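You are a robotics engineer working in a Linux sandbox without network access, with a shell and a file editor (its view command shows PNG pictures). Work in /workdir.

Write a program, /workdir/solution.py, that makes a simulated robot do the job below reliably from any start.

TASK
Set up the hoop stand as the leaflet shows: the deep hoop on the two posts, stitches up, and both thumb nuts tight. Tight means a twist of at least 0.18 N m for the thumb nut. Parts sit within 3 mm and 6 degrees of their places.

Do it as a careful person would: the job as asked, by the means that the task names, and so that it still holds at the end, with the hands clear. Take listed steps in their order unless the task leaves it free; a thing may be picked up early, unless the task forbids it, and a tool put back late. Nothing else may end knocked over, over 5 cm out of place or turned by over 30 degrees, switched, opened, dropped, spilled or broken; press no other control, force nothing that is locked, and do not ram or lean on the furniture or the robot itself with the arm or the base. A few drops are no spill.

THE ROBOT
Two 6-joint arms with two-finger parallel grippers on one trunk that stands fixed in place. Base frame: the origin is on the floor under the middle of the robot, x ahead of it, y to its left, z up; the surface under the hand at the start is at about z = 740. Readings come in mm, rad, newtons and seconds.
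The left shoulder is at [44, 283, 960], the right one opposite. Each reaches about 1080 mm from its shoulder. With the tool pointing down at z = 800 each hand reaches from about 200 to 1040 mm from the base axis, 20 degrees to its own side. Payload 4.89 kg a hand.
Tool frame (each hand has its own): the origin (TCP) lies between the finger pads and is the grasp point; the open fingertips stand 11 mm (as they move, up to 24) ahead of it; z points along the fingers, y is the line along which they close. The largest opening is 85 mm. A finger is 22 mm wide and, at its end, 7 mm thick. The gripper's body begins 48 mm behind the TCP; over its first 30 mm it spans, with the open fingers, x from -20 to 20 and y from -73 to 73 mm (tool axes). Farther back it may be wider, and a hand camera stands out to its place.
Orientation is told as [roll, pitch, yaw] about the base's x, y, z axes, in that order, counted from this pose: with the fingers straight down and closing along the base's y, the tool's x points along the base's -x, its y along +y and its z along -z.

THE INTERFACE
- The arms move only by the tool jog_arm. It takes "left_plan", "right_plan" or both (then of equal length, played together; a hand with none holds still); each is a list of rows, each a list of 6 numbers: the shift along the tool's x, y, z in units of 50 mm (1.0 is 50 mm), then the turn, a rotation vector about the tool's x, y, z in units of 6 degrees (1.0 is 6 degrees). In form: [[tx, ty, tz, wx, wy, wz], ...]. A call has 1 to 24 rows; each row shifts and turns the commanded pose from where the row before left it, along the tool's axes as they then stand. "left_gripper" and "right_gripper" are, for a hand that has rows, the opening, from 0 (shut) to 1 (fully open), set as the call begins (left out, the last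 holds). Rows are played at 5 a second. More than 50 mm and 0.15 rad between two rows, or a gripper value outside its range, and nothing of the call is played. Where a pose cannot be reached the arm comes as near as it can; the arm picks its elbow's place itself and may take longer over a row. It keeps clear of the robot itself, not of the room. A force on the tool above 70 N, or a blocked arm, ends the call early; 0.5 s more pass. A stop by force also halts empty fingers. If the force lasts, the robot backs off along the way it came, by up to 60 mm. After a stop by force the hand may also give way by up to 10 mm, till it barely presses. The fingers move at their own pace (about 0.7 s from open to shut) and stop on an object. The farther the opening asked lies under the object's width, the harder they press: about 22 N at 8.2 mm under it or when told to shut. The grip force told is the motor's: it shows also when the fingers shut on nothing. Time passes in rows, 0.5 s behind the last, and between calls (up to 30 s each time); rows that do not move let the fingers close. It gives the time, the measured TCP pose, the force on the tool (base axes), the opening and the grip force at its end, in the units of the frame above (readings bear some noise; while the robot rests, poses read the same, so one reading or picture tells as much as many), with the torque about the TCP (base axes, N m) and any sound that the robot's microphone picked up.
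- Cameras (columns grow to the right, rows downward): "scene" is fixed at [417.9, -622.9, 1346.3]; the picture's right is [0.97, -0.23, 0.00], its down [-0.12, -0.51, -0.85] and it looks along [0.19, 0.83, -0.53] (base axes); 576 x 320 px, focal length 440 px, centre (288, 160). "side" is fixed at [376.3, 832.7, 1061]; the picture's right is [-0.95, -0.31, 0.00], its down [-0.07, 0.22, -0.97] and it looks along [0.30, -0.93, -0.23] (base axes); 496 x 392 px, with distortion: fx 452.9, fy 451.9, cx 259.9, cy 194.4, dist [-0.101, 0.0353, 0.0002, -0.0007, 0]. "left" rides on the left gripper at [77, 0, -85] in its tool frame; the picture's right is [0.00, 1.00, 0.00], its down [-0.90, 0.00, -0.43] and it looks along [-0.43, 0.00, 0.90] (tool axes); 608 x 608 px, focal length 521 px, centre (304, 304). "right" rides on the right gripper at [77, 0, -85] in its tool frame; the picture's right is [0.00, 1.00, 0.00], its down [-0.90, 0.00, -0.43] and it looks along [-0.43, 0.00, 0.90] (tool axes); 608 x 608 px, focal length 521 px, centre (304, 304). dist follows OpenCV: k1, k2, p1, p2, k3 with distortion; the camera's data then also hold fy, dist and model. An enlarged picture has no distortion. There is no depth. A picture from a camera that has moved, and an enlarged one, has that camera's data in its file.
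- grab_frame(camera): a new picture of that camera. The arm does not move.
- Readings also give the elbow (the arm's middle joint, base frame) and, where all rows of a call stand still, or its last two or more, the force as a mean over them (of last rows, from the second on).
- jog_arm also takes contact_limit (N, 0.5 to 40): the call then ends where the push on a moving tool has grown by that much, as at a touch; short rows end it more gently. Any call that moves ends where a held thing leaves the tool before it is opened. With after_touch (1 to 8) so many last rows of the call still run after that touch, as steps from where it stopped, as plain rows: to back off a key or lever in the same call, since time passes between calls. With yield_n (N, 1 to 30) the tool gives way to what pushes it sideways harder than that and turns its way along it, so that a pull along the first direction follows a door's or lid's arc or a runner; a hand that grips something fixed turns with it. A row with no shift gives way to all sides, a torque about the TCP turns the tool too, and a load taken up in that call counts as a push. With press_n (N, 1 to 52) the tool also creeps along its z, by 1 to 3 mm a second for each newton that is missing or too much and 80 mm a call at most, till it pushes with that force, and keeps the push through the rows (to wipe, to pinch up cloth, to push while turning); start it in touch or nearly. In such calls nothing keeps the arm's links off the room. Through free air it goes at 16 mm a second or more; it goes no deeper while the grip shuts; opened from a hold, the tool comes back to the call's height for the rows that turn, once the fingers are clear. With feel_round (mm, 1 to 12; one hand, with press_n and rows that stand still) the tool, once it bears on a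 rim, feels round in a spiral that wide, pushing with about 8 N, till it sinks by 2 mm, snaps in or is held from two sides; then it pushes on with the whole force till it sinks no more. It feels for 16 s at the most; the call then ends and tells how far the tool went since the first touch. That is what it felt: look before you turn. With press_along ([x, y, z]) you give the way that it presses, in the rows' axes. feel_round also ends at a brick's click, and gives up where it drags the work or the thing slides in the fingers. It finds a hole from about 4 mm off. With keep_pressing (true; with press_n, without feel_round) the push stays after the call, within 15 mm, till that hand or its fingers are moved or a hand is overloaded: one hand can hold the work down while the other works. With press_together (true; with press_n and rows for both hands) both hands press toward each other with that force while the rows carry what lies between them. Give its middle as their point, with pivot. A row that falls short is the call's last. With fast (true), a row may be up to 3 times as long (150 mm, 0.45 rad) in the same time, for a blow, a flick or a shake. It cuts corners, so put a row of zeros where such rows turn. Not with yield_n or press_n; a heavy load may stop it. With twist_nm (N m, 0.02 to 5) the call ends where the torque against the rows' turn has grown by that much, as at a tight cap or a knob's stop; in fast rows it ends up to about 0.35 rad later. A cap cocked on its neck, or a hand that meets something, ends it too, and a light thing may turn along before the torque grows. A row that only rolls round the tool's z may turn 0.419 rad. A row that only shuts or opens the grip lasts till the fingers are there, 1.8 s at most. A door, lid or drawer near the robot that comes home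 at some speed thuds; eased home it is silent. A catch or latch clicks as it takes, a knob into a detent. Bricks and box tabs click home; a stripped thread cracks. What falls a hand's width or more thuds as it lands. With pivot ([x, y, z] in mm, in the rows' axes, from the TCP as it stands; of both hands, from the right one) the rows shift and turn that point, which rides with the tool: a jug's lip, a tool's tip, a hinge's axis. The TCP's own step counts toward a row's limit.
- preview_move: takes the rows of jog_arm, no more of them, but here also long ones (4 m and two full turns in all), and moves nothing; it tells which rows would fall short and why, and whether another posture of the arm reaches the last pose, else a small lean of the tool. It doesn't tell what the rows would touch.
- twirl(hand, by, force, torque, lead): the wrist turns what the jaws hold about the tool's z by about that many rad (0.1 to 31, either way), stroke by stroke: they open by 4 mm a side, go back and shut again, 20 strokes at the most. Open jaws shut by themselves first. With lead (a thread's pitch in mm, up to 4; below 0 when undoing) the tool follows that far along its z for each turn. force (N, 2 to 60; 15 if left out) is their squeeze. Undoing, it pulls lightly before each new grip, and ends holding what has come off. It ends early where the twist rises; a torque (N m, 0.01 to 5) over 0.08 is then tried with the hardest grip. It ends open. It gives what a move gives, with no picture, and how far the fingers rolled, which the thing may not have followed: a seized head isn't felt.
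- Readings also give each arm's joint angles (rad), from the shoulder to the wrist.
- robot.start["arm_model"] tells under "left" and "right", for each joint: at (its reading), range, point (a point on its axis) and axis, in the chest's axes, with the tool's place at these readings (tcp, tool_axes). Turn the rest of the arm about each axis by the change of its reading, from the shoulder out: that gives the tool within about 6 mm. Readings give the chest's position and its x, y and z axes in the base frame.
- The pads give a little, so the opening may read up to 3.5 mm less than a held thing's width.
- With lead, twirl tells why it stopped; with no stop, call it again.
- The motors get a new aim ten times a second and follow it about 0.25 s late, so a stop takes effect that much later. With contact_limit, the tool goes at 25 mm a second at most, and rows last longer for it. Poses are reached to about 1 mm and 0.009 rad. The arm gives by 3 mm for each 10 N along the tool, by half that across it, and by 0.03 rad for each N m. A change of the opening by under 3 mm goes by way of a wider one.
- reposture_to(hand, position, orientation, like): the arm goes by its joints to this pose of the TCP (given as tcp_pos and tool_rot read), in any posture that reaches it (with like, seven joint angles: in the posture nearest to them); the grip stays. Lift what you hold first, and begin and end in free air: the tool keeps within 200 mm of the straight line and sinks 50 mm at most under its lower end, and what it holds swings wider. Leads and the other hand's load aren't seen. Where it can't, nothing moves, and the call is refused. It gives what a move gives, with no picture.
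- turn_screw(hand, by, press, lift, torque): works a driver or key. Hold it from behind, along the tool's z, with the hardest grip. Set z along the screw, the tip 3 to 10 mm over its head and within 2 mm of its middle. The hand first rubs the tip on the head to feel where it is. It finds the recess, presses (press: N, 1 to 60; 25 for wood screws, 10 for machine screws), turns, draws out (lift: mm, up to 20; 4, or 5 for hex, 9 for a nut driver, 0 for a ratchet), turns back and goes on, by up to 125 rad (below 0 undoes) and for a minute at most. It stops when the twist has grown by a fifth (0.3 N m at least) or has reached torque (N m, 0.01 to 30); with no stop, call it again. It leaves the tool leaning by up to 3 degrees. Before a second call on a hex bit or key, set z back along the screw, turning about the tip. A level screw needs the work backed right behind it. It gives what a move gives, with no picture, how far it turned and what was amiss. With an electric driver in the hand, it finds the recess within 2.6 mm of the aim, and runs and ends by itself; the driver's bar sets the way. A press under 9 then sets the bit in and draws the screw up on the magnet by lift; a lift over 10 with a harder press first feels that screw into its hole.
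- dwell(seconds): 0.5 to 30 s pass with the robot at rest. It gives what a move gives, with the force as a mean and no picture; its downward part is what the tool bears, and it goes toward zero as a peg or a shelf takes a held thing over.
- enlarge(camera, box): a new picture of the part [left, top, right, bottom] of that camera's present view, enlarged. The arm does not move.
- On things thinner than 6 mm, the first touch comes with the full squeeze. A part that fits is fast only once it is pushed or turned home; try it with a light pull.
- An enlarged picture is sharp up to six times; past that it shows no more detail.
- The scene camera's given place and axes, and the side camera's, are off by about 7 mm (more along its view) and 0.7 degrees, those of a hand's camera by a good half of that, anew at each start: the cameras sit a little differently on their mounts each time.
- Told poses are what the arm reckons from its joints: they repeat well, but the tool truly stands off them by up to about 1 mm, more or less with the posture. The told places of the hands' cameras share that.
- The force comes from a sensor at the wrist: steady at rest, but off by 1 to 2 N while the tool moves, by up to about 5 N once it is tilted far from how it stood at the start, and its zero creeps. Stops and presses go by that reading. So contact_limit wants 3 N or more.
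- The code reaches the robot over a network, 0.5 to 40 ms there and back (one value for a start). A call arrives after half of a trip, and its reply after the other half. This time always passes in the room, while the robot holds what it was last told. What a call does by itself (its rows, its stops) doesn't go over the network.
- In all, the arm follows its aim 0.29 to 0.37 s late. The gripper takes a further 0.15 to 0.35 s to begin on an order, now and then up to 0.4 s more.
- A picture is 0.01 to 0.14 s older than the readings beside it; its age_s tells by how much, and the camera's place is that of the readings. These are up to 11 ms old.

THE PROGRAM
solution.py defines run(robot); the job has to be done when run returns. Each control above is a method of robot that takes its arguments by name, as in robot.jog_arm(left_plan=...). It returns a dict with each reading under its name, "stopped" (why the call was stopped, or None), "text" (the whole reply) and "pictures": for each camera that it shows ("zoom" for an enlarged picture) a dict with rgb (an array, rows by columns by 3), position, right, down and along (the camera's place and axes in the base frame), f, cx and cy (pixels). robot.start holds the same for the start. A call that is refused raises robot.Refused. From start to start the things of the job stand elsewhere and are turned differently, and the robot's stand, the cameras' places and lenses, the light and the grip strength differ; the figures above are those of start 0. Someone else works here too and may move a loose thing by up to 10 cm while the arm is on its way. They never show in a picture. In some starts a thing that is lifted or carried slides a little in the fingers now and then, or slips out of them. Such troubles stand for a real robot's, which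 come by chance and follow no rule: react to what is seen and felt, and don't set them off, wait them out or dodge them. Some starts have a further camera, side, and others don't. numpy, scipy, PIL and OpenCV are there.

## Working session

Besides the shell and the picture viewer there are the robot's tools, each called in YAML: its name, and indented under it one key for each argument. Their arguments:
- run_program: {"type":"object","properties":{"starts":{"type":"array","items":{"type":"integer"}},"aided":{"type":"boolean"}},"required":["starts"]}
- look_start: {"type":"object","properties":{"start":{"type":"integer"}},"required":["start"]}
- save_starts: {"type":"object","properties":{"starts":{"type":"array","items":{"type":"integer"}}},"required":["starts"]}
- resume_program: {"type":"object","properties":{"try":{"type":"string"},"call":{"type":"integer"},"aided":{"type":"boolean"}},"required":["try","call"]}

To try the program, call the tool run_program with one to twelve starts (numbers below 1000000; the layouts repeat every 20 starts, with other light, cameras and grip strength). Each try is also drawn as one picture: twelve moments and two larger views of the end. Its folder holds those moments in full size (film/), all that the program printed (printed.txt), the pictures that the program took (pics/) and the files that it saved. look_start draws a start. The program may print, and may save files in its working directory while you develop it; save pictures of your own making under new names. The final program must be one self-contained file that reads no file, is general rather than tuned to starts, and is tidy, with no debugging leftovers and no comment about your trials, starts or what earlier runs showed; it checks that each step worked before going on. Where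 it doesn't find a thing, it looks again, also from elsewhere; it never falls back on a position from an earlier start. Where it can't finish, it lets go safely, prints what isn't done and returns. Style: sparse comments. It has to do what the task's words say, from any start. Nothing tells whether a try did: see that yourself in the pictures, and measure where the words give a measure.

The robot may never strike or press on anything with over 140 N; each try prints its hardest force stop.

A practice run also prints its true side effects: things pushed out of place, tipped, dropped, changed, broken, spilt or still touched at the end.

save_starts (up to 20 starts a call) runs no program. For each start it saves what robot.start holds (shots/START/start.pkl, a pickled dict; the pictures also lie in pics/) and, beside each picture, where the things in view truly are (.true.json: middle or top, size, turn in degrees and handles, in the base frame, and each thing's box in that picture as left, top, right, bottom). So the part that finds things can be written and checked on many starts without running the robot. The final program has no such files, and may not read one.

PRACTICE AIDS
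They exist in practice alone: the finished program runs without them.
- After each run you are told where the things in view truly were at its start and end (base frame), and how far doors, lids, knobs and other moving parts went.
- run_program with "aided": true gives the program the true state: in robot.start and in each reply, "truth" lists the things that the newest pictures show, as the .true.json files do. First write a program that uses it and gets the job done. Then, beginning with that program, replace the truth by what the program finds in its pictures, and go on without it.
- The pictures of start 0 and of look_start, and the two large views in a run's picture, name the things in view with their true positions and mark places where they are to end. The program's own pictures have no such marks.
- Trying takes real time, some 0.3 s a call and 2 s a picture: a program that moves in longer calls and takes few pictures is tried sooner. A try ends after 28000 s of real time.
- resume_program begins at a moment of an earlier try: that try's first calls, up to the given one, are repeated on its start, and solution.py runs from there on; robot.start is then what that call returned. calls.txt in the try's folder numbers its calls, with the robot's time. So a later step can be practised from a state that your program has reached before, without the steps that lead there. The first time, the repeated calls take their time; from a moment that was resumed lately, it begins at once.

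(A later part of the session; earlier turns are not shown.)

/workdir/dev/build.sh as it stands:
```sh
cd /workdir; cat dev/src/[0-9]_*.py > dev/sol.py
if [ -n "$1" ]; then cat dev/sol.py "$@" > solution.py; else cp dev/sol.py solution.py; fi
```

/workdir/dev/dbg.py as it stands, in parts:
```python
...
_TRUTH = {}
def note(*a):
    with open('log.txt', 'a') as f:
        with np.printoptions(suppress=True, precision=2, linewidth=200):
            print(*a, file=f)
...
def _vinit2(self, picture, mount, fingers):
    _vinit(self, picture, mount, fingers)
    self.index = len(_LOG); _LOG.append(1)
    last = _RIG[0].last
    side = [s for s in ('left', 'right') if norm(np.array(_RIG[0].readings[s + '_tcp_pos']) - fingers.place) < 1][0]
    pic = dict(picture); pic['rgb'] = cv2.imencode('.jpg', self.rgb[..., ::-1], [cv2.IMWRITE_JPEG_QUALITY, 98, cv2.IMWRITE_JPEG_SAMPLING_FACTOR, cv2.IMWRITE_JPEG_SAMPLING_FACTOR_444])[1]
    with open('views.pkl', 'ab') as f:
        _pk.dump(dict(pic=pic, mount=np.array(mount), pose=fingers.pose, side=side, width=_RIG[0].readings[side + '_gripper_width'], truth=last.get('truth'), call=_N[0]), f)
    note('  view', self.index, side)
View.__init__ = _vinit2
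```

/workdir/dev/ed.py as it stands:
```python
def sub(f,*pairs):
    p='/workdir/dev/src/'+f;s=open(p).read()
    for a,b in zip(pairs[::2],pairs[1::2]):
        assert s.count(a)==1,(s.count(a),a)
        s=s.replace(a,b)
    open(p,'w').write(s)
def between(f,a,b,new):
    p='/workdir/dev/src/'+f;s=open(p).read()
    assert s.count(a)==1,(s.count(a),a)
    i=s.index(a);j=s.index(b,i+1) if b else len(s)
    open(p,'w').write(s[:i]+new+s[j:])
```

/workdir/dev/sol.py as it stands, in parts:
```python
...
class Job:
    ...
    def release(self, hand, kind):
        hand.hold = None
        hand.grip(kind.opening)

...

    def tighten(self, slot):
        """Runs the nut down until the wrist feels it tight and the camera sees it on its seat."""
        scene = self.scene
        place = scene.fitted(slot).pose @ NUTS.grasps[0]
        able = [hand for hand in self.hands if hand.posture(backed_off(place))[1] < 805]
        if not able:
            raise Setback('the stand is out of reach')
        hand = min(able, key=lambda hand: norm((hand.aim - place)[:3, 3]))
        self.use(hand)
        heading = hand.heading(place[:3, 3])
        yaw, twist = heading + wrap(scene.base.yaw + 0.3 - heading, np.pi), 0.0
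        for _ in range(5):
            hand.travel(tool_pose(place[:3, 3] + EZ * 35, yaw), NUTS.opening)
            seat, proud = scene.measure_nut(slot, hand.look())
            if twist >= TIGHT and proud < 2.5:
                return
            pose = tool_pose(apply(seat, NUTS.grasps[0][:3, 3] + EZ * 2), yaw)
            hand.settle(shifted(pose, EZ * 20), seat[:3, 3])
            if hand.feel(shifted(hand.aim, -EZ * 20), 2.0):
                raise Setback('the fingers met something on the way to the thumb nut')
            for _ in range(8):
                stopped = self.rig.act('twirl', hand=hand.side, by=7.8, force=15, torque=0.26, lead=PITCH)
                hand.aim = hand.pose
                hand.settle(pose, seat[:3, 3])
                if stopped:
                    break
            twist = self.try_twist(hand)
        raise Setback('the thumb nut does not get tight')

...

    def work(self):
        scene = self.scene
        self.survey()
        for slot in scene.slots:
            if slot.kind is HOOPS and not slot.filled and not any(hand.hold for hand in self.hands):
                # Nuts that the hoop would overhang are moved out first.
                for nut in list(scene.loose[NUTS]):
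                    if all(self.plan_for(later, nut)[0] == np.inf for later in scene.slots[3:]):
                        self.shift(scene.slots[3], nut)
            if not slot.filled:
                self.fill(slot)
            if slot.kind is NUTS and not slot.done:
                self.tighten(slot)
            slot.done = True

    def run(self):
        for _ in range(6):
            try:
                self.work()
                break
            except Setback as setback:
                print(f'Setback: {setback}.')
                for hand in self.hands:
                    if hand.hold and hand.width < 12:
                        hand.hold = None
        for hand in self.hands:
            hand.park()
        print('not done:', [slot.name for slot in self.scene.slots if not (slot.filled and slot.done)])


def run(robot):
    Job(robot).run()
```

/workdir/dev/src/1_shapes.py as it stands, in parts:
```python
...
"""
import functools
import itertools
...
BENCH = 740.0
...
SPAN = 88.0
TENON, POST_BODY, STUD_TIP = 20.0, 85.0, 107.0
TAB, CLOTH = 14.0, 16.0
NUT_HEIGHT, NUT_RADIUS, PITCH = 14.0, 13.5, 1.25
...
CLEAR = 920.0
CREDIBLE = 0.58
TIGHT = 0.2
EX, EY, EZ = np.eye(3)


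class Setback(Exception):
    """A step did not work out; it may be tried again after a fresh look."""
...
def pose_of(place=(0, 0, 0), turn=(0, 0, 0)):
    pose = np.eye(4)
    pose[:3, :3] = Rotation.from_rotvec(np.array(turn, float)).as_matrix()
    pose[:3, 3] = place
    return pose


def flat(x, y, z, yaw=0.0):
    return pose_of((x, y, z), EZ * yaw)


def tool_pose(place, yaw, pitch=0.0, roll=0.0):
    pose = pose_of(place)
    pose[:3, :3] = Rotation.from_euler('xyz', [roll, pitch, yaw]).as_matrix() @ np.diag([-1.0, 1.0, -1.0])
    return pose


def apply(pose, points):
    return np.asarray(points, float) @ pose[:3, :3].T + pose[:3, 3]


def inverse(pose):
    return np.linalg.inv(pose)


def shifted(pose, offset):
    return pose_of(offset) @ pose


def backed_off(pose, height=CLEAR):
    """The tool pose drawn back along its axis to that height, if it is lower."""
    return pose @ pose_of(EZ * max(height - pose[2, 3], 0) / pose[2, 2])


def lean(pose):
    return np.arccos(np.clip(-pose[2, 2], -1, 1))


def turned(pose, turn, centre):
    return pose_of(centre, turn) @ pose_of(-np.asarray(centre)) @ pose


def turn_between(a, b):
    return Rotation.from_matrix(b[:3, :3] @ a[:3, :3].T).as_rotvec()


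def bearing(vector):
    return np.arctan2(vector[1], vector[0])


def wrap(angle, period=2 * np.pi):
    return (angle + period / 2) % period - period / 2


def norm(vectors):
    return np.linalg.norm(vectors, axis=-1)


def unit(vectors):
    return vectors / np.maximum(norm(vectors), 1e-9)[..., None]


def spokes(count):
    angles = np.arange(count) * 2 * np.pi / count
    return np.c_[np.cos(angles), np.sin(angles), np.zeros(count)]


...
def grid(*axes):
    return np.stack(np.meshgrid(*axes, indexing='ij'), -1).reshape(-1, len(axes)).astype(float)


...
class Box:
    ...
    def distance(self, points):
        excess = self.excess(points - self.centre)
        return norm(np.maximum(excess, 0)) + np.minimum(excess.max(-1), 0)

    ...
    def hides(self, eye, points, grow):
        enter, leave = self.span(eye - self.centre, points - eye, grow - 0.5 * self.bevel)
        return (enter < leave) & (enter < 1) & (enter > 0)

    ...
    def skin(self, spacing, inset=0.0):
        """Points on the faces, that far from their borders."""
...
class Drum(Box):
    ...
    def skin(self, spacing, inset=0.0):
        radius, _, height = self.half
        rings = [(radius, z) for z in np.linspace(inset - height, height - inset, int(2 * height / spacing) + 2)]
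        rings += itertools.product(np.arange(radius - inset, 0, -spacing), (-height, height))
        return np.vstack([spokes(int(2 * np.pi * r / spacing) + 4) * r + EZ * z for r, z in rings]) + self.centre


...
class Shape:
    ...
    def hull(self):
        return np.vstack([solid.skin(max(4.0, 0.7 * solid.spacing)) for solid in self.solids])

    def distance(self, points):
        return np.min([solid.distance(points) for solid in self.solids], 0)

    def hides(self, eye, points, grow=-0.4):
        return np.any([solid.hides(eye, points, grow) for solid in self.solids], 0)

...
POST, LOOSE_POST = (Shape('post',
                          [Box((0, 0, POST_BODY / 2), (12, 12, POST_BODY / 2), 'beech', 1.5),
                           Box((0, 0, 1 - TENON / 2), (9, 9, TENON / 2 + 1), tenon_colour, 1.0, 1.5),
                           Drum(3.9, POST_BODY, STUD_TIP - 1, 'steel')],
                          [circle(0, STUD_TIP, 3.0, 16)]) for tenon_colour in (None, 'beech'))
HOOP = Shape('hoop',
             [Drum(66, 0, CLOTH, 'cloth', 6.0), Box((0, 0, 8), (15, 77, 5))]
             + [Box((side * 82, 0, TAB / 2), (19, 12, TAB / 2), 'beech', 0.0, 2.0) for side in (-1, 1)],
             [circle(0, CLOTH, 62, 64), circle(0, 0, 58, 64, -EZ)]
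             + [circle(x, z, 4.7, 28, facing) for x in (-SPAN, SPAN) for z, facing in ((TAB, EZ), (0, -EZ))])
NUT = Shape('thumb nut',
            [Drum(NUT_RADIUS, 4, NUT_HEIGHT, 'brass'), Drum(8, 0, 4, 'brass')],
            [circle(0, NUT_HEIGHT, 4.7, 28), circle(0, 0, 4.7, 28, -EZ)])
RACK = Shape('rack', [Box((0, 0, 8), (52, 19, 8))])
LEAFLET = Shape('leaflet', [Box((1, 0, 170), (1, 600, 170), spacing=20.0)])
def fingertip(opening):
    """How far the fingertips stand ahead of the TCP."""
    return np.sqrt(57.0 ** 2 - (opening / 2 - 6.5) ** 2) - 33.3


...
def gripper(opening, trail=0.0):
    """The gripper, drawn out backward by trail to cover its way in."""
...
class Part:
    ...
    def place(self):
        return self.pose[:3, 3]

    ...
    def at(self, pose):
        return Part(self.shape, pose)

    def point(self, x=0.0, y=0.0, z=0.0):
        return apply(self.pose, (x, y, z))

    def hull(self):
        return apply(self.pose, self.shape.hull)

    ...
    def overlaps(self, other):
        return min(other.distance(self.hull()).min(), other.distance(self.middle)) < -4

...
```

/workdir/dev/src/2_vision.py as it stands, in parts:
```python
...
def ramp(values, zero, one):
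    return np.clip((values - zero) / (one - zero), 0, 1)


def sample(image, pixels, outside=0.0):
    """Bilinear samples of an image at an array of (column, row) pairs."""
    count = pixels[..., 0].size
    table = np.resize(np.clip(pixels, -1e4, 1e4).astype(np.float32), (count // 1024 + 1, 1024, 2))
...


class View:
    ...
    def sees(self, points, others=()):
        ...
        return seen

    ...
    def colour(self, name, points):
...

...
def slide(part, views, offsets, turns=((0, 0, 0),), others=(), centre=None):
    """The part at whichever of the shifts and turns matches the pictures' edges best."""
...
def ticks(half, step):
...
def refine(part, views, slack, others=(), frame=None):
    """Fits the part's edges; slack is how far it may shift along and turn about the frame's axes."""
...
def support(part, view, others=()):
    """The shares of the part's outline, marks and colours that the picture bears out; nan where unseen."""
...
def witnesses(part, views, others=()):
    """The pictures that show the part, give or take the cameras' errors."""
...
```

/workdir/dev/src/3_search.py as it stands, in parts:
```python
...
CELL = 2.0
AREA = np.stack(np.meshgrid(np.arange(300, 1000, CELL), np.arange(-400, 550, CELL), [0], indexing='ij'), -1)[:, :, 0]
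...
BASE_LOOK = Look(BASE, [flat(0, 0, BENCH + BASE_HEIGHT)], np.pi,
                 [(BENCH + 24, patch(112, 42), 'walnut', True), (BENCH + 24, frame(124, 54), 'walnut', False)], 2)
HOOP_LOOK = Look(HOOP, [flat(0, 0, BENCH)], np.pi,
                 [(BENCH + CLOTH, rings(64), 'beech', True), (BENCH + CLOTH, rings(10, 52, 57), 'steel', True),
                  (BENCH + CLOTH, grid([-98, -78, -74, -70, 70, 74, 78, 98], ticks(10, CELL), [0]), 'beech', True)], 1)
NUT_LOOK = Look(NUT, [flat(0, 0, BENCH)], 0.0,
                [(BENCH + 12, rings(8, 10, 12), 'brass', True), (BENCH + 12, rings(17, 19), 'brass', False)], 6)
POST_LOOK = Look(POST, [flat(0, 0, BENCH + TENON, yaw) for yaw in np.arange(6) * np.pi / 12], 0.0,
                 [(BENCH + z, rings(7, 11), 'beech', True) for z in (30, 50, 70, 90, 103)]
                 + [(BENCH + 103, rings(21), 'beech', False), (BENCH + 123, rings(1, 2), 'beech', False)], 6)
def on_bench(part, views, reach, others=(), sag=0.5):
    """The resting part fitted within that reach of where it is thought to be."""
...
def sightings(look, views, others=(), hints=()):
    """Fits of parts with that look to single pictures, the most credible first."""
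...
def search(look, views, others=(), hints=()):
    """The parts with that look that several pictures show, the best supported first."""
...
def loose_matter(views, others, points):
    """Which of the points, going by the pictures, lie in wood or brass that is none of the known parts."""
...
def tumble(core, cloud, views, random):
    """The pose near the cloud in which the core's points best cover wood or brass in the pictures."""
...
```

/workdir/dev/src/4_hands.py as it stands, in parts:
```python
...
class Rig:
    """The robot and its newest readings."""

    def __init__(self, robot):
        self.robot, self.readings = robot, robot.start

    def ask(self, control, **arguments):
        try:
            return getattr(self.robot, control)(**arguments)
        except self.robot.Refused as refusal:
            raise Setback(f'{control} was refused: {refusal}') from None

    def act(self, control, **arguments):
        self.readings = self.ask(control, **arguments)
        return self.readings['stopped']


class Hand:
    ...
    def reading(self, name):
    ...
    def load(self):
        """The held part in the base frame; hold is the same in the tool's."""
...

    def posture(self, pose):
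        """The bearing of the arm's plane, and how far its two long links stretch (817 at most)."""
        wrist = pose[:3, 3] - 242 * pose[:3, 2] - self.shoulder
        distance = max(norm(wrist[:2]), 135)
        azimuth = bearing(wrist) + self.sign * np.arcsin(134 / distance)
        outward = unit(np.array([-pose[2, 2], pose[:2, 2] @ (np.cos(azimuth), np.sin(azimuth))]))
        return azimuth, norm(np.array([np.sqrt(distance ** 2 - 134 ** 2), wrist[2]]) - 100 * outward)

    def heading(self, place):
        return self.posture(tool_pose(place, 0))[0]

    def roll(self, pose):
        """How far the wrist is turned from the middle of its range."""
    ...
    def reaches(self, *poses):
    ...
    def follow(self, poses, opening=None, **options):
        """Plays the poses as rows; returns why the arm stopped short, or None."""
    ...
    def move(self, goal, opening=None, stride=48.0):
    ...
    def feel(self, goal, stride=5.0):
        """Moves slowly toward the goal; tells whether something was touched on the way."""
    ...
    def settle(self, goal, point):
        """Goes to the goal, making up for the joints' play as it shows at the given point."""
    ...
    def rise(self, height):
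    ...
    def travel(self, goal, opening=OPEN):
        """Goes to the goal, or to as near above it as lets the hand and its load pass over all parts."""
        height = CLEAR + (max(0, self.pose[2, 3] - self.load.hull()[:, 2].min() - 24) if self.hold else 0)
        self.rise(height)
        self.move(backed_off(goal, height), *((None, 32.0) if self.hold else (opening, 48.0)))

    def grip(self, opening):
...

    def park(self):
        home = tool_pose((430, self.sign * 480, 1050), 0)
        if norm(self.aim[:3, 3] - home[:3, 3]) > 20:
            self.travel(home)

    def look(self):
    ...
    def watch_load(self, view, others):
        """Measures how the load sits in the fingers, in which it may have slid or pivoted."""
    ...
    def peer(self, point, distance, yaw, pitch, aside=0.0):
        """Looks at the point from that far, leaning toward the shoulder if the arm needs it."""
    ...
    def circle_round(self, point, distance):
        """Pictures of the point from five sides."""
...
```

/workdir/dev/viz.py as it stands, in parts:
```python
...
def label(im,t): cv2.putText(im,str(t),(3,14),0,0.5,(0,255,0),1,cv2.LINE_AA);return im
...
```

```bash
cd /workdir/dev; cat > src/5_job.py <<'E'


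# ---------------------------------------------------------------- the parts

class Kind:
    """How a kind of part is found and handled.

    Grasps are tool poses in the part's frame, and symmetry counts its equal turns about z. It first
    meets its counterpart when it is lead above where it ends up. Core points look like wood or brass
    from any side, and much the same in each of the guises. Rests are its poses on the bench.
    """

    def __init__(self, look, whole, width, opening, grasps, symmetry, lead, core, guises, rests):
        self.look, self.shape, self.whole, self.name = look, look.shape, whole, whole.name
        self.width, self.opening, self.grasps, self.lead = width, opening, grasps, lead
        self.core, self.guises, self.rests = core, guises, rests
        self.turns = spins(symmetry)


def spins(count, period=2 * np.pi):
    return [flat(0, 0, 0, period * k / count) for k in range(count)]


def upended(z):
    return pose_of(EZ * 2 * z, EX * np.pi)


def pinch(point, pitch, beyond, aside=0.0):
    """The grasp at that pitch whose fingertips reach so far beyond the point."""
    return tool_pose(point, 0, pitch) @ pose_of((aside, 0, beyond - fingertip(24)))


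POSTS = Kind(POST_LOOK, LOOSE_POST, width=24.0, opening=46.0, symmetry=4, lead=TENON,
             grasps=[pinch(EZ * POST_BODY, 0, 33)] + [pinch(EZ * 36, side * np.pi / 2, 9) for side in (-1, 1)]
             + [pinch(EZ * z, pitch, 3) for z in (45, 70, 22) for pitch in (-0.8, 0.8)],
             core=np.vstack([grid([-10, 10], [-10, 10], np.arange(2, 84, 13.5)), grid([-8, 8], [-8, 8], [-19, -9])]),
             guises=[end @ spin for end in (np.eye(4), upended(32)) for spin in spins(4, np.pi / 2)],
             rests=[spin @ pose_of((-36, 0, 12), EY * np.pi / 2) for spin in spins(6)])
HOOPS = Kind(HOOP_LOOK, HOOP, width=24.0, opening=46.0, symmetry=2, lead=STUD_TIP - POST_BODY,
             grasps=[pinch((-83, 0, TAB), 0, 11.5)] + [pinch((-87, 0, 7.5), pitch, 0) for pitch in (-0.5, 0.5)],
             core=np.vstack([spokes(32) * 64 + EZ * CLOTH, grid([-98, -76, 76, 98], [-9, 0, 9], [TAB])]),
             guises=[np.eye(4), upended(8), upended(15), upended(15) @ upended(8)],
             rests=spins(6, np.pi))
NUTS = Kind(NUT_LOOK, NUT, width=27.5, opening=40.0, symmetry=24, lead=7.0,
            grasps=[pinch(EZ * 9, 0, 4.3)]
            + [pinch(EZ * z, side * pitch, beyond, side * aside) for side in (-1, 1) for z, pitch, beyond, aside
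               in ((9, 0.25, 4.3, 3), (9, 0.5, 4.3, 5), (9, 0.9, 3.5, 5), (9, np.pi / 2, 8, 0), (6.5, 2.2, 3, -5))],
            core=np.vstack([spokes(14) * 12.5 + EZ * z for z in (5, 13)]),
            guises=[turned(end, turn, EZ * 9) for end in (np.eye(4), upended(9)) for turn in (0 * EZ, *0.4 * spokes(4))],
            rests=[np.eye(4)] + [spin @ pose_of((-9, 0, NUT_RADIUS), EY * np.pi / 2) for spin in spins(6)])


class Slot:
    """A part's place on the stand."""

    def __init__(self, kind, end, height):
        self.kind, self.end, self.pose = kind, end, flat(end * SPAN, 0, height)
        self.tried = self.filled = self.tight = False

    @property
    def done(self):
        return self.filled and (self.tight or self.kind is not NUTS)


class Scene:
    """What is known of the parts: the loose ones by kind, the fitted ones by their slots on the base."""

    def __init__(self):
        self.middle = np.array([630.0, 60.0, BENCH])
        self.base = self.leaflet = self.room = self.untouched = None
        self.fixtures, self.views = [], []
        self.loose = {HOOPS: [], POSTS: [], NUTS: []}
        self.slots = [Slot(POSTS, -1, 0), Slot(POSTS, 1, 0), Slot(HOOPS, 0, POST_BODY),
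                      Slot(NUTS, -1, POST_BODY + TAB), Slot(NUTS, 1, POST_BODY + TAB)]
        self.hoop_slot = self.slots[2]

    def fitted(self, slot):
        return Part(slot.kind.shape, self.base.pose @ slot.pose)

    def lost(self, kind):
        return sum(slot.kind is kind and not slot.filled for slot in self.slots) - len(self.loose[kind])

    def parts(self, *but, finished=False):
        """All parts but those named (parts or slots); if finished, with the stand as it will be."""
        fitted = [self.fitted(slot) for slot in self.slots if (slot.filled or finished) and slot not in but]
        return [part for part in (self.base, *self.fixtures, *sum(self.loose.values(), fitted)) if part not in but]

    def obstacles(self, *but, finished=False):
        return np.vstack([part.hull() for part in (self.leaflet, *self.parts(*but, finished=finished))])

    def read(self, views):
        """Finds anew, in pictures of the whole bench, the parts that are fitted or stand upright on it."""
        fitted = [self.fitted(slot) for slot in self.slots if slot.filled]
        base = next(iter(search(BASE_LOOK, views, fitted, [self.base] if self.base else [])), None)
        if not base:
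            raise Setback('the base was not found')
        if self.base and abs(wrap(base.yaw - self.base.yaw)) > np.pi / 2:
            base = base.at(base.pose @ flat(0, 0, 0, np.pi))
        self.base, self.views, self.loose = base, views, {kind: [] for kind in self.loose}
        for slot in self.slots:
            slot.filled = slot.kind is POSTS and slot.filled or slot.tried and self.holds(slot, views, 2)
        for kind in self.loose:
            for part in search(kind.look, views, self.parts()) if self.lost(kind) else ():
                self.admit(kind, part)
        if not self.untouched and not any(map(self.lost, self.loose)):
            a, b = (post.place for post in self.loose[POSTS])
            self.fixtures = [Part(RACK, flat(*(a + b)[:2] / 2, BENCH, bearing(b - a)))]
            self.untouched = views, self.parts()
            # The leaflet leans back from a line behind the farthest part.
            foot = max(part.hull()[:, 0].max() for part in self.parts()) + 12
            self.leaflet = Part(LEAFLET, pose_of((max(foot, a[0] + 300), 0, BENCH), 0.6 * EY))

    def admit(self, kind, part):
        """Takes note of a part that was seen, unless it cannot be one of those that are lost."""
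        for slot in self.slots:
            if slot.kind is kind and part.tilt < 0.06 and norm(part.place - self.fitted(slot).point(z=3)) < 7:
                slot.tried = slot.filled = True
                return
        if self.lost(kind) and not any(part.overlaps(other) for other in self.parts(*self.fixtures)):
            self.loose[kind].append(part)

    def strays(self):
        """Clouds of points where wood or brass has turned up since the work began, the largest first."""
        axes = ticks(260, 5), ticks(380, 5), np.arange(4, 210, 6)
        points, size = grid(*axes) + self.middle, [len(axis) for axis in axes]
        now, before = (loose_matter(*state, points).reshape(size) for state in ((self.views, self.parts()), self.untouched))
        new = now & ~ndimage.binary_dilation(before)
        labels, count = ndimage.label(ndimage.binary_dilation(new, iterations=2))
        clouds = [points[new.ravel()][labels[new] == label + 1] for label in range(count)]
        return sorted((cloud for cloud in clouds if len(cloud) > 5), key=len, reverse=True)

    def identify(self, kind, cloud, views, random):
        """Tries whether the cloud is a fallen part of that kind, given close pictures of it."""
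        others, fits = self.parts(), []
        for _ in range(3):
            pose = tumble(kind.core, cloud, views + self.views, random)
            for guise in kind.guises:
                part = slide(Part(kind.whole, pose @ guise), views, grid(*[ticks(3, 1)] * 3), others=others)
                fits.append(refine(part, views, (3, 3, 3, 0.3, 0.3, 0.3), others))
        part = max(fits, key=lambda part: credence(part, views, others))
        if len(witnesses(part, views, others)) >= 2:
            self.admit(kind, part)

    def holds(self, slot, views, count=1):
        """Whether so many pictures show the slot's part in place; a nut may be anywhere along its thread."""
        part, others = self.fitted(slot), self.parts(slot)
        parts = [part.at(shifted(part.pose, EZ * z)) for z in ((0, 3.5, 7) if slot.kind is NUTS else (0,))]
        scores = [max(credence(on_bench(part, [view], 2, others), [view], others) for part in parts) for view in views]
        return sorted(scores)[-count] > CREDIBLE

    def track(self, view, others=()):
        """Measures the stand's place anew, by the hoop if that is on and in view."""
        slot = self.hoop_slot
        anchors = [(self.fitted(slot), slot.pose, slot)] if slot.filled else []
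        for anchor, offset, itself in anchors + [(self.base, np.eye(4), self.base)]:
            rest = [*self.parts(itself), *others]
            anchor = on_bench(anchor, [view], 5, rest)
            if credence(anchor, [view], rest) > CREDIBLE:
                self.base = self.base.at(anchor.pose @ inverse(offset))
                return
        raise Setback('the stand is not where it was')

    def seat(self, slot, view, others=()):
        """The pose that the slot's part is to have, going by this picture."""
        self.track(view, others)
        pose = self.fitted(slot).pose
        if slot.kind is NUTS:
            below = self.slots[slot.end > 0]
            post = self.fitted(below)
            seen = refine(post, [view], (0.5, 0.5, 0, 0, 0, 0.03), [*self.parts(below), *others])
            pose = shifted(pose, seen.place - post.place)
        return pose

    def measure_nut(self, slot, view):
        """The nut's seat, and how far above it the nut stands."""
        seated, others = Part(NUT, self.seat(slot, view)), self.parts(slot)
        nut = slide(seated, [view], grid(ticks(0.6, 0.3), ticks(0.6, 0.3), np.arange(-1, 9, 0.4)), others=others)
        nut = refine(nut, [view], (0.2, 0.2, 2, 0, 0, 0), others)
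        if credence(nut, [view], others) < 0.4:
            raise Setback('the thumb nut is not on its stud')
        sight, offset = unit(view.eye - nut.place), nut.place - seated.place
        return seated.pose, offset[2] - sight[2] * (offset[:2] @ sight[:2]) / (sight[:2] @ sight[:2])

    def map_room(self):
        points = AREA[::2, ::2] + EZ * BENCH
        seen = [view.sees(points, self.parts()) for view in self.views]
        bare = sum(view.colour('bench', points) * mask for view, mask in zip(self.views, seen)) > 0.4 * sum(seen)
        bare &= points[..., 0] < self.leaflet.place[0]
        self.room = ndimage.distance_transform_edt(bare).astype(np.float32) * 2 * CELL

    def room_at(self, points):
        """How far the bench is bare around the points."""
        return sample(self.room, (points - AREA[0, 0])[..., 1::-1] / (2 * CELL))

    def bare_rests(self, kind, near):
        """Poses in which a part of that kind can be laid down, the handiest first."""
        spots, options = grid(ticks(200, 20), ticks(300, 20), [0]) + self.middle, []
        for rest in kind.rests:
            room = self.room_at(spots[:, None] + apply(rest, kind.core)).min(1)
            costs = np.where(room > 8, norm(spots - near) - 4 * np.minimum(room, 55), np.inf)
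            options += [(costs[k] - 1000 * rest[2, 2], shifted(rest, spots[k]))
                        for k in np.argsort(costs)[:20] if costs[k] < np.inf]
        return [pose for _, pose in sorted(options, key=lambda option: option[0])]
E
cat > src/6_work.py <<'E'


# ---------------------------------------------------------------- planning

Plan = collections.namedtuple('Plan', 'cost hand grasp', defaults=(np.inf, None, None))


class Planner:
    def __init__(self, scene, hands):
        self.scene, self.hands = scene, hands
        self.misses = []

    def effort(self, hand, kind, pose, obstacles):
        """What speaks against gripping at that pose among those points; infinite where it cannot be done."""
        if lean(pose) > 1.0 or not hand.reaches(pose, backed_off(pose)):
            return np.inf
        wrist = hand.wrist(pose)
        if Part(gripper(kind.width), pose).hull()[:, 2].min() < BENCH + 0.5 or wrist[:, 2].min() < BENCH + 110:
            return np.inf
        local = apply(inverse(pose), obstacles)
        near = local[(norm(local[:, :2]) < 115) & (local[:, 2] < 40)]
        gap = gripper(kind.opening, 150).distance(near).min(initial=12)
        if gap < 2 or min(norm(obstacles - joint).min() for joint in wrist) < 75:
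            return np.inf
        missed = sum(norm((miss - pose)[:3, 3]) < 15 and norm(turn_between(miss, pose)) < 0.6 for miss in self.misses)
        return (20 * lean(pose) + 0.3 * hand.roll(pose) ** 2 + hand.posture(pose)[1] / 200
                + 0.04 * (12 - gap) ** 2 + 6 * missed)

    def best_turn(self, hand, kind, goal, grasp, obstacles):
        """The cost of the easiest of the equal ways to put a part at the goal, and that way's turn."""
        costs = []
        for turn in kind.turns:
            pose = goal @ turn @ grasp
            if kind is NUTS and goal[2, 3] > BENCH + POST_BODY and hand.roll(pose) < -0.9:
                costs.append(np.inf)  # The wrist needs room to start the thread.
            else:
                outlook = norm((apply(pose, hand.CAMERA) - self.scene.base.place)[:2])
                costs.append(self.effort(hand, kind, pose, obstacles) + outlook / 80)
        return min(costs), kind.turns[np.argmin(costs)]

    def carry(self, kind, part, goal, grasps, obstacles):
        """The easiest way to take the part to the goal."""
        best, others = Plan(), self.scene.parts(part)
        for hand, grasp in itertools.product(self.hands, grasps):
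            putting = None
            for turn in kind.turns:
                pose = part.pose @ turn @ grasp
                cost = self.effort(hand, kind, pose, obstacles)
                if cost < best.cost:
                    putting = putting or self.best_turn(hand, kind, goal, grasp, obstacles)[0]
                    eye = apply(backed_off(pose), hand.CAMERA)
                    hidden = np.any([other.hides(eye, apply(part.pose, kind.core)) for other in others], 0).mean()
                    tips = apply(pose, grid([-10, 10], [-30, 30], [20]))
                    cost += putting + 6 * hidden + 3 * ramp(self.scene.room_at(tips), 8, 0).mean()
                    cost += norm(tips.mean(0) - part.middle) / 20
                    best = min(best, Plan(cost, hand, turn @ grasp), key=lambda plan: plan.cost)
        return best

    def fit(self, slot, part, *ignored):
        kind = slot.kind
        obstacles = self.scene.obstacles(slot, part, *ignored, finished=kind is NUTS)
        grasps = kind.grasps[:1] if kind is NUTS else kind.grasps
        return self.carry(kind, part, self.scene.fitted(slot).pose, grasps, obstacles)

    def detour(self, slot, part):
        """A way to lay the part down so that it is nearer to being fit for its slot: the plan and the goal."""
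        kind, obstacles = slot.kind, self.scene.obstacles(part)
        grasps = [grasp for grasp in kind.grasps
                  if any(self.effort(hand, kind, part.pose @ turn @ grasp, obstacles) < np.inf
                         for hand in self.hands for turn in kind.turns)]
        for goal in self.scene.bare_rests(kind, part.middle):
            plan = self.carry(kind, part, goal, grasps, obstacles)
            if not plan.hand:
                continue
            laid = Part(kind.whole, goal)
            if kind is NUTS and laid.tilt > 1:
                onward = self.carry(kind, laid, flat(*laid.middle[:2], BENCH), kind.grasps, obstacles)
            else:
                onward = self.fit(slot, laid, part)
            if onward.hand:
                return plan, goal
        raise Setback(f'there is no way to get at the {kind.name}')
E
python3 - <<'E'
from ed import *
sub('1_shapes.py','import functools','import collections\nimport functools')
between('4_hands.py','    def posture(','    def heading(','''    def wrist(self, pose):
        """Where the three wrist joints are, from the tool back to the forearm."""
        last = pose[:3, 3] - 242 * pose[:3, 2]
        offset = last - self.shoulder
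        ahead = flat(0, 0, 0, bearing(offset) + self.sign * np.arcsin(134 / max(norm(offset[:2]), 135)))[:3, 0]
        across = np.cross(EZ, ahead)
        middle = last - 100 * unit(np.cross(pose[:3, 2], across))
        return np.array([last, middle, middle + self.sign * 134 * across])

    def posture(self, pose):
        """The bearing of the arm's plane, and how far its two long links stretch (817 at most)."""
        offset = self.wrist(pose)[2] - self.shoulder
        return bearing(offset), norm(offset)

''')
E
cat > src/7_run.py <<'E'


# ---------------------------------------------------------------- the job

class Job:
    def __init__(self, robot):
        self.rig, self.scene = Rig(robot), Scene()
        self.hands = [Hand(self.rig, side) for side in ('left', 'right')]
        self.planner = Planner(self.scene, self.hands)
        self.random = np.random.default_rng(0)
        self.setbacks = 0

    def use(self, hand):
        for other in self.hands:
            if other is not hand:
                other.park()
        self.hands.sort(key=lambda other: other is not hand)

    def overlook(self):
        """Pictures of the whole bench from both hands; after setbacks, from ever other places."""
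        views, roam = [], min(max(self.setbacks - 1, 0) / 2, 1)
        for hand in list(self.hands):
            self.use(hand)
            for stance in ((0, 110, 0, 0.35), (20, 0, -1.5, 0.15), (60, -40, 0, 0.5), (0, 60, 0, -0.1)):
                x, y, yaw, pitch = stance + roam * self.random.uniform(-1, 1, 4) * (80, 100, 0.6, 0.2)
                views.append(hand.peer(self.scene.middle + (x, hand.sign * y, 0), 485, hand.sign * yaw, pitch))
        return views

    def get_bearings(self):
        """Finds the middle of the work, and calibrates each hand's camera on the hoop or the base."""
        views = self.overlook()
        found = {look: sightings(look, views)[:1] for look in (HOOP_LOOK, BASE_LOOK, POST_LOOK)}
        targets = [(look, part) for look in (HOOP_LOOK, BASE_LOOK) for part in found[look]]
        if not targets:
            raise Setback('neither the hoop nor the base was found')
        points = np.vstack([part.hull() for parts in found.values() for part in parts])
        self.scene.middle[:2] = (points.min(0) + points.max(0))[:2] / 2
        for hand in [hand for hand in self.hands if not hand.mount.any()]:
            targets.sort(key=lambda target: norm(target[1].place - hand.shoulder))
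            self.calibrate(hand, *targets[self.setbacks // 2 % len(targets)])

    def calibrate(self, hand, look, target):
        self.use(hand)
        fits = [(view, fit) for view in hand.circle_round(target.middle, 260) for fit in sightings(look, [view])[:1]]
        if len(fits) < 4:
            raise Setback(f'the {look.shape.name} is not where it was')
        hand.mount = calibrate(*zip(*fits), look.rests[0][2, 3])

    def survey(self):
        scene = self.scene
        if not all(hand.mount.any() for hand in self.hands):
            self.get_bearings()
        scene.read(self.overlook())
        if not scene.untouched:
            raise Setback('not all parts were found')
        for cloud in scene.strays()[:4] if any(map(scene.lost, scene.loose)) else ():
            hand = min(self.hands, key=lambda hand: norm(hand.shoulder - cloud.mean(0)))
            self.use(hand)
            views = hand.circle_round(cloud.mean(0), 270 + np.ptp(cloud, axis=0).max() / 2)
            for kind in filter(scene.lost, scene.loose):
                scene.identify(kind, cloud, views, self.random)
            if not any(map(scene.lost, scene.loose)):
                break
        scene.map_room()
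        self.rig.headroom = max(CLEAR, max(part.hull()[:, 2].max() for part in scene.parts()) + 37)

    def take(self, kind, part, plan):
        hand, others, seen = plan.hand, self.scene.parts(part), part
        self.use(hand)
        hand.travel(part.pose @ plan.grasp @ pose_of(-EZ * 85), kind.opening)
        for short in (40, 0):
            view = hand.look()
            seen = on_bench(seen, [view], 5, others, 0.05)
            if credence(seen, [view], others) < CREDIBLE - 0.1:
                self.planner.misses.append(part.pose @ plan.grasp)
                raise Setback(f'the {kind.name} is not where it was')
            pose = seen.pose @ plan.grasp
            hand.move(backed_off(pose, hand.aim[2, 3]), stride=20.0)
            if hand.feel(pose @ pose_of(-EZ * short)) and norm((hand.aim - pose)[:3, 3]) > 2.5:
                self.planner.misses.append(pose)
                raise Setback(f'the fingers met something on the way to the {kind.name}')
        hand.grip(0)
        if not -4 < hand.width - kind.width < 2:
            hand.grip(kind.opening)
            self.planner.misses.append(pose)
            raise Setback(f'the fingers missed the {kind.name}')
        self.scene.loose[kind].remove(part)
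        hand.hold, hand.source = Part(kind.whole, inverse(plan.grasp)), seen.pose

    def easiest_turn(self, hand, kind, goal):
        cost, turn = self.planner.best_turn(hand, kind, goal, inverse(hand.hold.pose), self.scene.obstacles())
        if cost == np.inf:
            raise Setback(f'the {hand.side} hand cannot get the {kind.name} to its place')
        return turn

    def shift(self, slot, part):
        kind = slot.kind
        plan, goal = self.planner.detour(slot, part)
        self.take(kind, part, plan)
        plan.hand.set_down(goal @ self.easiest_turn(plan.hand, kind, goal), self.scene.parts())
        self.scene.loose[kind].append(Part(kind.whole, goal))

    def fetch(self, slot):
        """Takes a part for the slot, first laying it down elsewhere if need be; returns the hand."""
        kind, parts = slot.kind, self.scene.loose[slot.kind]
        if not parts:
            raise Setback(f'a {kind.name} was not found')
        for _ in range(3):
            plan, part = min(((self.planner.fit(slot, part), part) for part in parts),
                             key=lambda option: (option[0].cost, self.scene.base.distance(option[1].hull()).min()))
            if plan.hand:
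                self.take(kind, part, plan)
                return plan.hand
            self.shift(slot, part)
        raise Setback(f'no hand can take the {kind.name} to its place')

    def lower_onto(self, hand, slot):
        """Brings the load over its slot, lines it up by sight and lowers it until it rests."""
        kind, scene = slot.kind, self.scene
        turn = self.easiest_turn(hand, kind, scene.fitted(slot).pose)
        hand.travel(scene.fitted(slot).pose @ turn @ inverse(hand.hold.pose))
        slot.tried, slot.tight = True, False
        rest, heights = kind.lead if kind is NUTS else 0.0, kind.whole.hull[:, 2]
        for x, y in ((0, 0), (1, 0), (-1, 0), (0, 1), (0, -1)):
            for gap in (30, 4):
                view = hand.look()
                hand.watch_load(view, scene.parts())
                goal = scene.seat(slot, view, [hand.load]) @ turn
                pose = goal @ inverse(hand.hold.pose) @ flat(0.9 * x, 0.9 * y, 0, -0.005 * y)
                lift = EZ * (kind.lead + gap)
                hand.settle(shifted(pose, lift), apply(goal, EZ * heights.min()) + lift)
            hand.feel(shifted(hand.aim, EZ * (rest - 1.5) - lift), 0.6 if kind is NUTS else 1.5)
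            hand.watch_load(hand.look(), scene.parts())
            if apply(inverse(goal), hand.load.hull())[:, 2].max() < heights.max() + rest + kind.lead / 2:
                return goal
            hand.move(shifted(hand.aim, EZ * (kind.lead + 10)), stride=6.0)
        raise Setback(f'the {kind.name} would not go on')

    def start_thread(self, hand, goal):
        """Turns the nut onto the thread before the fingers first let go of it."""
        angles = np.linspace(0, min(2.7 + hand.roll(hand.aim), 2.4), 19)[1:]
        if hand.follow([shifted(turned(hand.aim, -EZ * angle, goal[:3, 3]), -EZ * 0.5 * angle) for angle in angles]):
            print('The thumb nut did not turn on freely.')

    def fill(self, slot):
        hand = self.fetch(slot)
        goal = self.lower_onto(hand, slot)
        if slot.kind is NUTS:
            self.start_thread(hand, goal)
        hand.release()
        hand.rise(CLEAR + 15)
        slot.filled = self.scene.holds(slot, [hand.look()])
        if not slot.filled:
            raise Setback(f'the {slot.kind.name} did not stay in its place')

E
python3 - <<'E'
s=open('src_v1/6_work.py').read()
t=s[s.index('    def tighten'):s.index('    def work')].replace("                return\n","                slot.tight = True\n                return\n")
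open('src/7_run.py','a').write(t+'''    def work(self):
        """Does what the last survey shows to be left, in the leaflet's order."""
        scene = self.scene
        for slot in scene.slots:
            if slot.kind is HOOPS and not slot.filled:
                # Nuts that the hoop would overhang are moved out first.
                for nut in list(scene.loose[NUTS]):
                    if not slot.tried and not any(self.planner.fit(later, nut).hand for later in scene.slots[3:]):
                        self.shift(scene.slots[3], nut)
            if not slot.filled:
                self.fill(slot)
            if not slot.done:
                self.tighten(slot)

    def empty_hands(self):
        for hand in self.hands:
            if hand.hold and hand.width > 12:
                with contextlib.suppress(Setback):
                    hand.set_down(hand.source)
            if hand.hold or hand.reading('gripper_force') > 3:
                hand.release()

    def run(self):
        slots, most = self.scene.slots, 0
        while self.setbacks < PATIENCE:
            try:
                self.empty_hands()
                self.survey()
                if all(slot.done for slot in slots):
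                    break
                self.work()
            except Setback as setback:
                print(f'Setback: {setback}.')
            progress = sum(slot.done for slot in slots)
            self.setbacks, most = 1 if progress > most else self.setbacks + 1, max(most, progress)
        with contextlib.suppress(Setback):
            self.empty_hands()
            for hand in self.hands:
                hand.park()
        for slot in slots:
            if not slot.done:
                print(f'Not done: a {slot.kind.name} is not {"tight" if slot.filled else "in its place"}.')
        if all(slot.done for slot in slots):
            print('The hoop stand is set up.')


def run(robot):
    Job(robot).run()
''')
from ed import *
sub('1_shapes.py','import functools','import contextlib\nimport functools','TIGHT = 0.2\n','TIGHT = 0.2\nPATIENCE = 15\n')
sub('4_hands.py','''        self.robot, self.readings = robot, robot.start
''','''        self.robot, self.readings = robot, robot.start
        self.headroom = CLEAR
''','''"""The robot and its newest readings."""''','''"""The robot, its newest readings, and the height at which an empty hand passes over all parts."""''',
'''        height = CLEAR + (max(0, self.pose[2, 3] - self.load.hull()[:, 2].min() - 24) if self.hold else 0)
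''','''        height = self.rig.headroom
        if self.hold:
            height += max(0, *(-(self.hold.hull() @ pose[2, :3]).min() - 24 for pose in (self.aim, goal)))
''',
'''    def park(self):''','''    def release(self):
        self.hold = None
        self.grip(max(self.width, 26) + 14)

    def set_down(self, goal, others=None):
        """Puts the load down gently at the goal; given the other parts, it first checks its hold."""
        self.travel(goal @ inverse(self.hold.pose))
        if others:
            self.watch_load(self.look(), others)
        pose = goal @ inverse(self.hold.pose)
        if not self.feel(shifted(pose, EZ * 20)):
            self.feel(shifted(pose, -EZ), 1.5)
        self.release()

    def park(self):''')
E
cat > dbg2.py <<'E'

def _desc(x):
    if isinstance(x, Part): return '%s%s r%s' % (x.shape.name[0], np.round(x.place, 1).tolist(), np.round(Rotation.from_matrix(x.pose[:3, :3]).as_euler('xyz'), 3).tolist())
    if isinstance(x, Hand): return x.side
    if isinstance(x, Slot): return '%s%+d' % (x.kind.name, x.end)
    if isinstance(x, Kind): return x.shape.name
    if isinstance(x, Look): return x.shape.name
    if isinstance(x, View): return 'v%d' % x.index
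    if isinstance(x, np.ndarray): return '%s z%s' % (np.round(x[:3, 3], 1).tolist(), np.round(x[:3, 2], 2).tolist()) if x.shape == (4, 4) else str(np.round(x, 4).tolist()) if x.size < 8 else '%d@%s' % (len(x), x.mean(0).round().tolist())
    if isinstance(x, (tuple, list)): return '(' + ', '.join(map(_desc, x)) + ')' if len(x) < 4 else '[%d from %s]' % (len(x), _desc(x[0]))
    if isinstance(x, (float, np.floating)): return '%.3f' % x
    return str(x) if isinstance(x, (int, str, bool, np.bool_, type(None))) else ''
def _draw(view, part):
    with open('fits.pkl', 'ab') as f:
        _pk.dump((view.index, [k for k, v in globals().items() if v is part.shape][0], part.pose), f)
def _trace(cls, name, pre=True, extra=None):
    if not hasattr(cls, name): return
    f = getattr(cls, name)
    def g(*a, **k):
        if pre: note('>', name, *map(_desc, a))
        t = _tm.process_time()
        try: r = f(*a, **k)
        except Setback as e:
            if not getattr(e, 'told', 0): note('!!', name, e, _last() if _LAST and ('not where' in str(e) or 'not sit' in str(e)) else ''); e.told = 1
            raise
        t = _tm.process_time() - t
        if r is not None or extra: note('<', name, _desc(r) if r is not None else '', extra(r, *a, **k) if extra else '', '(%.0f s)' % t if t > 4 else '')
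        return r
    setattr(cls, name, g)
_LAST = []
_cred = credence
def credence(part, views, others=()):
    r = _cred(part, views, others); _LAST[:] = [part, views, others, r]; return r
def _last(*a, **k):
    part, views, others, r = _LAST; _draw(views[0], part)
    return '%s %s %s' % (_desc(views[0]), _desc(part), np.round(support(part, views[0], others), 2))
def _state(r, s, *a):
    name = lambda p: ([k for k, v in globals().items() if v is p.shape][0], p.pose)
    with open('states.pkl', 'ab') as f:
        _pk.dump(dict(views=[v.index for v in s.views], middle=s.middle, base=s.base.pose, slots=[(t.tried, t.filled, t.tight) for t in s.slots],
                      loose={k.name: [name(p) for p in v] for k, v in s.loose.items()}), f)
    return '; '.join(map(_desc, [s.base] + sum(s.loose.values(), []))) + ' filled ' + ''.join(str(int(t.filled)) for t in s.slots) + ' TRUE ' + '; '.join(
        '%s %s y%d t%d' % (k[0].split()[-1], [int(c) for c in k[1]], *v) for k, v in _TRUTH.items() if v[1] > 2)
def _seen(r, s, kind, cloud, views, *a):
    for v in views: _draw(v, _LAST[0])
    return _last() + ' lost %d' % s.lost(kind)
for _n in ('survey', 'take', 'lower_onto', 'fill', 'shift', 'tighten', 'try_twist', 'nudge'): _trace(Job, _n)
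_trace(Job, 'calibrate', False, lambda r, s, h, *a: _desc(h) + _desc(h.mount))
_trace(Planner, 'fit', False)
_trace(Planner, 'detour', False)
_trace(Hand, 'set_down')
_trace(Scene, 'measure_nut', False, _last)
_trace(Scene, 'read', False, _state)
_trace(Scene, 'strays', False, lambda r, *a: ' '.join(map(_desc, r[:6])))
_trace(Scene, 'identify', True, _seen)
_trace(Scene, 'track', False, _last)
_trace(Scene, 'holds', False, _last)
_trace(Hand, 'watch_load', False, lambda r, h, *a: _last() + ' hold ' + _desc(h.hold))
_overlook = Job.overlook
def _overlook2(self):
    _TRUTH.clear(); return _overlook(self)
Job.overlook = _overlook2
E
python3 - <<'E'
s=open('/workdir/dev/dbg.py').read()
s=s.replace("    note('  view', self.index, side)\n","""    note('  view', self.index, side)
    t = last.get('truth') or []
    for x in t['things'] if isinstance(t, dict) else t:
        if x['name'] in ('square post', 'thumb nut', 'deep embroidery hoop', 'hoop stand base'): _TRUTH[x['name'], tuple(x['centre'])] = x['yaw'], x['tilt']
""")
open('/workdir/dev/dbg.py','w').write(s)
E
cat > x_quick.py <<'E'

def _quick(self, slot): slot.tight = True
Job.tighten = _quick
PATIENCE = 6
E
sh build.sh; cat > t6.py <<'E'
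from viz import *
import importlib.util
open('/tmp/old.py','w').write(''.join(open(f).read() for f in sorted(glob.glob('src_v1/[0-9]*.py'))))
sys.path.insert(0,'/tmp');import old
class FR:
    def __init__(s,k): s.readings=pickle.load(open(f'/workdir/shots/{k}/start.pkl','rb'))
r=np.random.default_rng(0)
for side in('left','right'):
  for i in range(3):
    p=tool_pose(r.uniform((400,-200,750),(800,200,1000)),*r.uniform(-1,1,3));print(Hand(FR(0),side).posture(p),old.Hand(FR(0),side).posture(p))
for k,rests in ((POSTS,[flat(0,0,20),POSTS.rests[0]]),(HOOPS,[np.eye(4)]),(NUTS,[np.eye(4),NUTS.rests[1],upended(7)])):
  for g in k.grasps:
    o=[]
    for R in rests:
        p=min((R@t@g for t in k.turns),key=lean);G=gripper(k.width)
        o.append('lean %.2f tip %5.1f body %5.1f'%(lean(p),apply(p,G.solids[0].skin(2))[:,2].min(),min(apply(p,s.skin(2))[:,2].min() for s in G.solids if s not in (G.solids[0],G.solids[4]))) if lean(p)<1.1 else '-'*31)
    print(k.name,' | '.join(o))
E
export OMP_NUM_THREADS=1; python3 t6.py
```

```text
(np.float64(-0.7851004206727183), np.float64(755.1328282397301)) (np.float64(-0.7851004206727183), np.float64(755.1328282397301))
(np.float64(-0.008051843564548983), np.float64(410.0361648262424)) (np.float64(-0.008051843564549022), np.float64(410.0361648262423))
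(np.float64(-0.608210207461392), np.float64(1015.3164640054088)) (np.float64(-0.6082102074613918), np.float64(1015.316464005409))
(np.float64(0.2993010603039386), np.float64(432.39104744116196)) (np.float64(0.29930106030393866), np.float64(432.39104744116196))
(np.float64(0.3566005430384013), np.float64(761.9592627048299)) (np.float64(0.35660054303840116), np.float64(761.9592627048299))
(np.float64(0.48555938015693517), np.float64(637.4241507580508)) (np.float64(0.4855593801569351), np.float64(637.4241507580507))
post lean 0.00 tip  72.0 body  78.0 | -------------------------------
post ------------------------------- | lean 0.00 tip   3.0 body   9.0
post ------------------------------- | lean 0.00 tip   3.0 body   9.0
post lean 0.80 tip  55.0 body  59.8 | lean 0.77 tip   2.2 body   8.6
post lean 0.80 tip  55.0 body  61.4 | lean 0.77 tip   2.2 body   8.6
post lean 0.80 tip  80.0 body  84.8 | lean 0.77 tip   2.2 body   8.6
post lean 0.80 tip  80.0 body  86.4 | lean 0.77 tip   2.2 body   8.6
post lean 0.80 tip  32.0 body  36.8 | lean 0.77 tip   2.2 body   8.6
post lean 0.80 tip  32.0 body  38.4 | lean 0.77 tip   2.2 body   8.6
hoop lean 0.00 tip   2.5 body   8.5
hoop lean 0.50 tip   2.2 body   8.9
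hoop lean 0.50 tip   2.2 body   8.9
thumb nut lean 0.00 tip   4.9 body  10.9 | ------------------------------- | -------------------------------
thumb nut lean 0.25 tip   3.0 body   9.6 | ------------------------------- | -------------------------------
thumb nut lean 0.50 tip   2.5 body   9.2 | lean 1.07 tip  -2.5 body   3.0 | -------------------------------
thumb nut lean 0.90 tip   2.2 body  -6.4 | lean 0.67 tip   1.0 body   7.5 | -------------------------------
thumb nut ------------------------------- | lean 0.00 tip   5.7 body  11.7 | -------------------------------
thumb nut ------------------------------- | lean 0.63 tip   1.8 body   8.4 | lean 0.94 tip   1.0 body   7.0
thumb nut lean 0.25 tip   3.0 body   9.6 | ------------------------------- | -------------------------------
thumb nut lean 0.50 tip   2.5 body   9.2 | lean 1.07 tip  -2.5 body -33.5 | -------------------------------
thumb nut lean 0.90 tip   2.2 body   8.3 | lean 0.67 tip   1.0 body   7.5 | -------------------------------
thumb nut ------------------------------- | lean 0.00 tip   5.7 body  11.7 | -------------------------------
thumb nut ------------------------------- | lean 0.63 tip   1.8 body   8.4 | lean 0.94 tip   1.0 body -13.1
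```

```bash
cd /workdir/dev; python3 - <<'E'
from ed import *
sub('5_job.py','''        if len(witnesses(part, views, others)) >= 2:
            self.admit(kind, part)
''','''        if len(witnesses(part, views, others)) >= 2:
            self.admit(kind, levelled(part))
''')
open('src/3_search.py','a').write('''

def levelled(part):
    """The part exactly level and on the bench, as far as it nearly is."""
    if part.shape is NUT:
        part = part.at(part.pose @ flat(0, 0, 0, bearing(part.pose[2])))
    up = max([*part.pose[:3, :3].T, *-part.pose[:3, :3].T], key=lambda axis: axis[2])
    if norm(up[:2]) * norm(part.hull() - part.middle).max() < 2:
        part = part.at(turned(part.pose, np.cross(up, EZ), part.middle))
    gap = part.hull()[:, 2].min() - BENCH
    return part.at(shifted(part.pose, -EZ * gap)) if gap < 1.8 else part
''')
E
cat > x_drop.py <<'E'

_follow = Hand.follow
_take = Job.take
_DROP = dict(rows=None, rng=None, count={})
_RATE = dict(post=0.5, hoop=0.7)
def _take2(self, kind, part, plan):
    _take(self, kind, part, plan)
    if _DROP['rng'] is None: _DROP['rng'] = np.random.default_rng(int(abs(plan.hand.mount[0]) * 1e6))
    r = _DROP['rng']; n = _DROP['count'].get(kind.name, 0)
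    _DROP['rows'] = int(r.integers(6, 44)) if r.random() < _RATE.get(kind.name, 0.55) and n < 2 else None
    _DROP['kind'] = kind.name
Job.take = _take2
def _follow2(self, poses, opening=None, **options):
    k = _DROP['rows']
    if not self.hold or k is None or options or opening is not None: return _follow(self, poses, opening, **options)
    if k >= len(poses):
        _DROP['rows'] -= len(poses); return _follow(self, poses, opening, **options)
    _DROP['rows'] = None; _DROP['count'][_DROP['kind']] = _DROP['count'].get(_DROP['kind'], 0) + 1
    if k: _follow(self, poses[:k])
    _follow(self, poses[k:k + 4], self.width + 5)
    note('!! DROP', _DROP['kind'], self.pose[:3, 3]); self.hold = None
    return 'made to drop it'
Hand.follow = _follow2
E
sh build.sh dev/dbg.py dev/dbg2.py dev/x_quick.py dev/x_drop.py; cd ..; python3 -c "import solution"; python3 -m pyflakes dev/sol.py 2>&1 | head
```

```text
python3.13: No module named pyflakes
```

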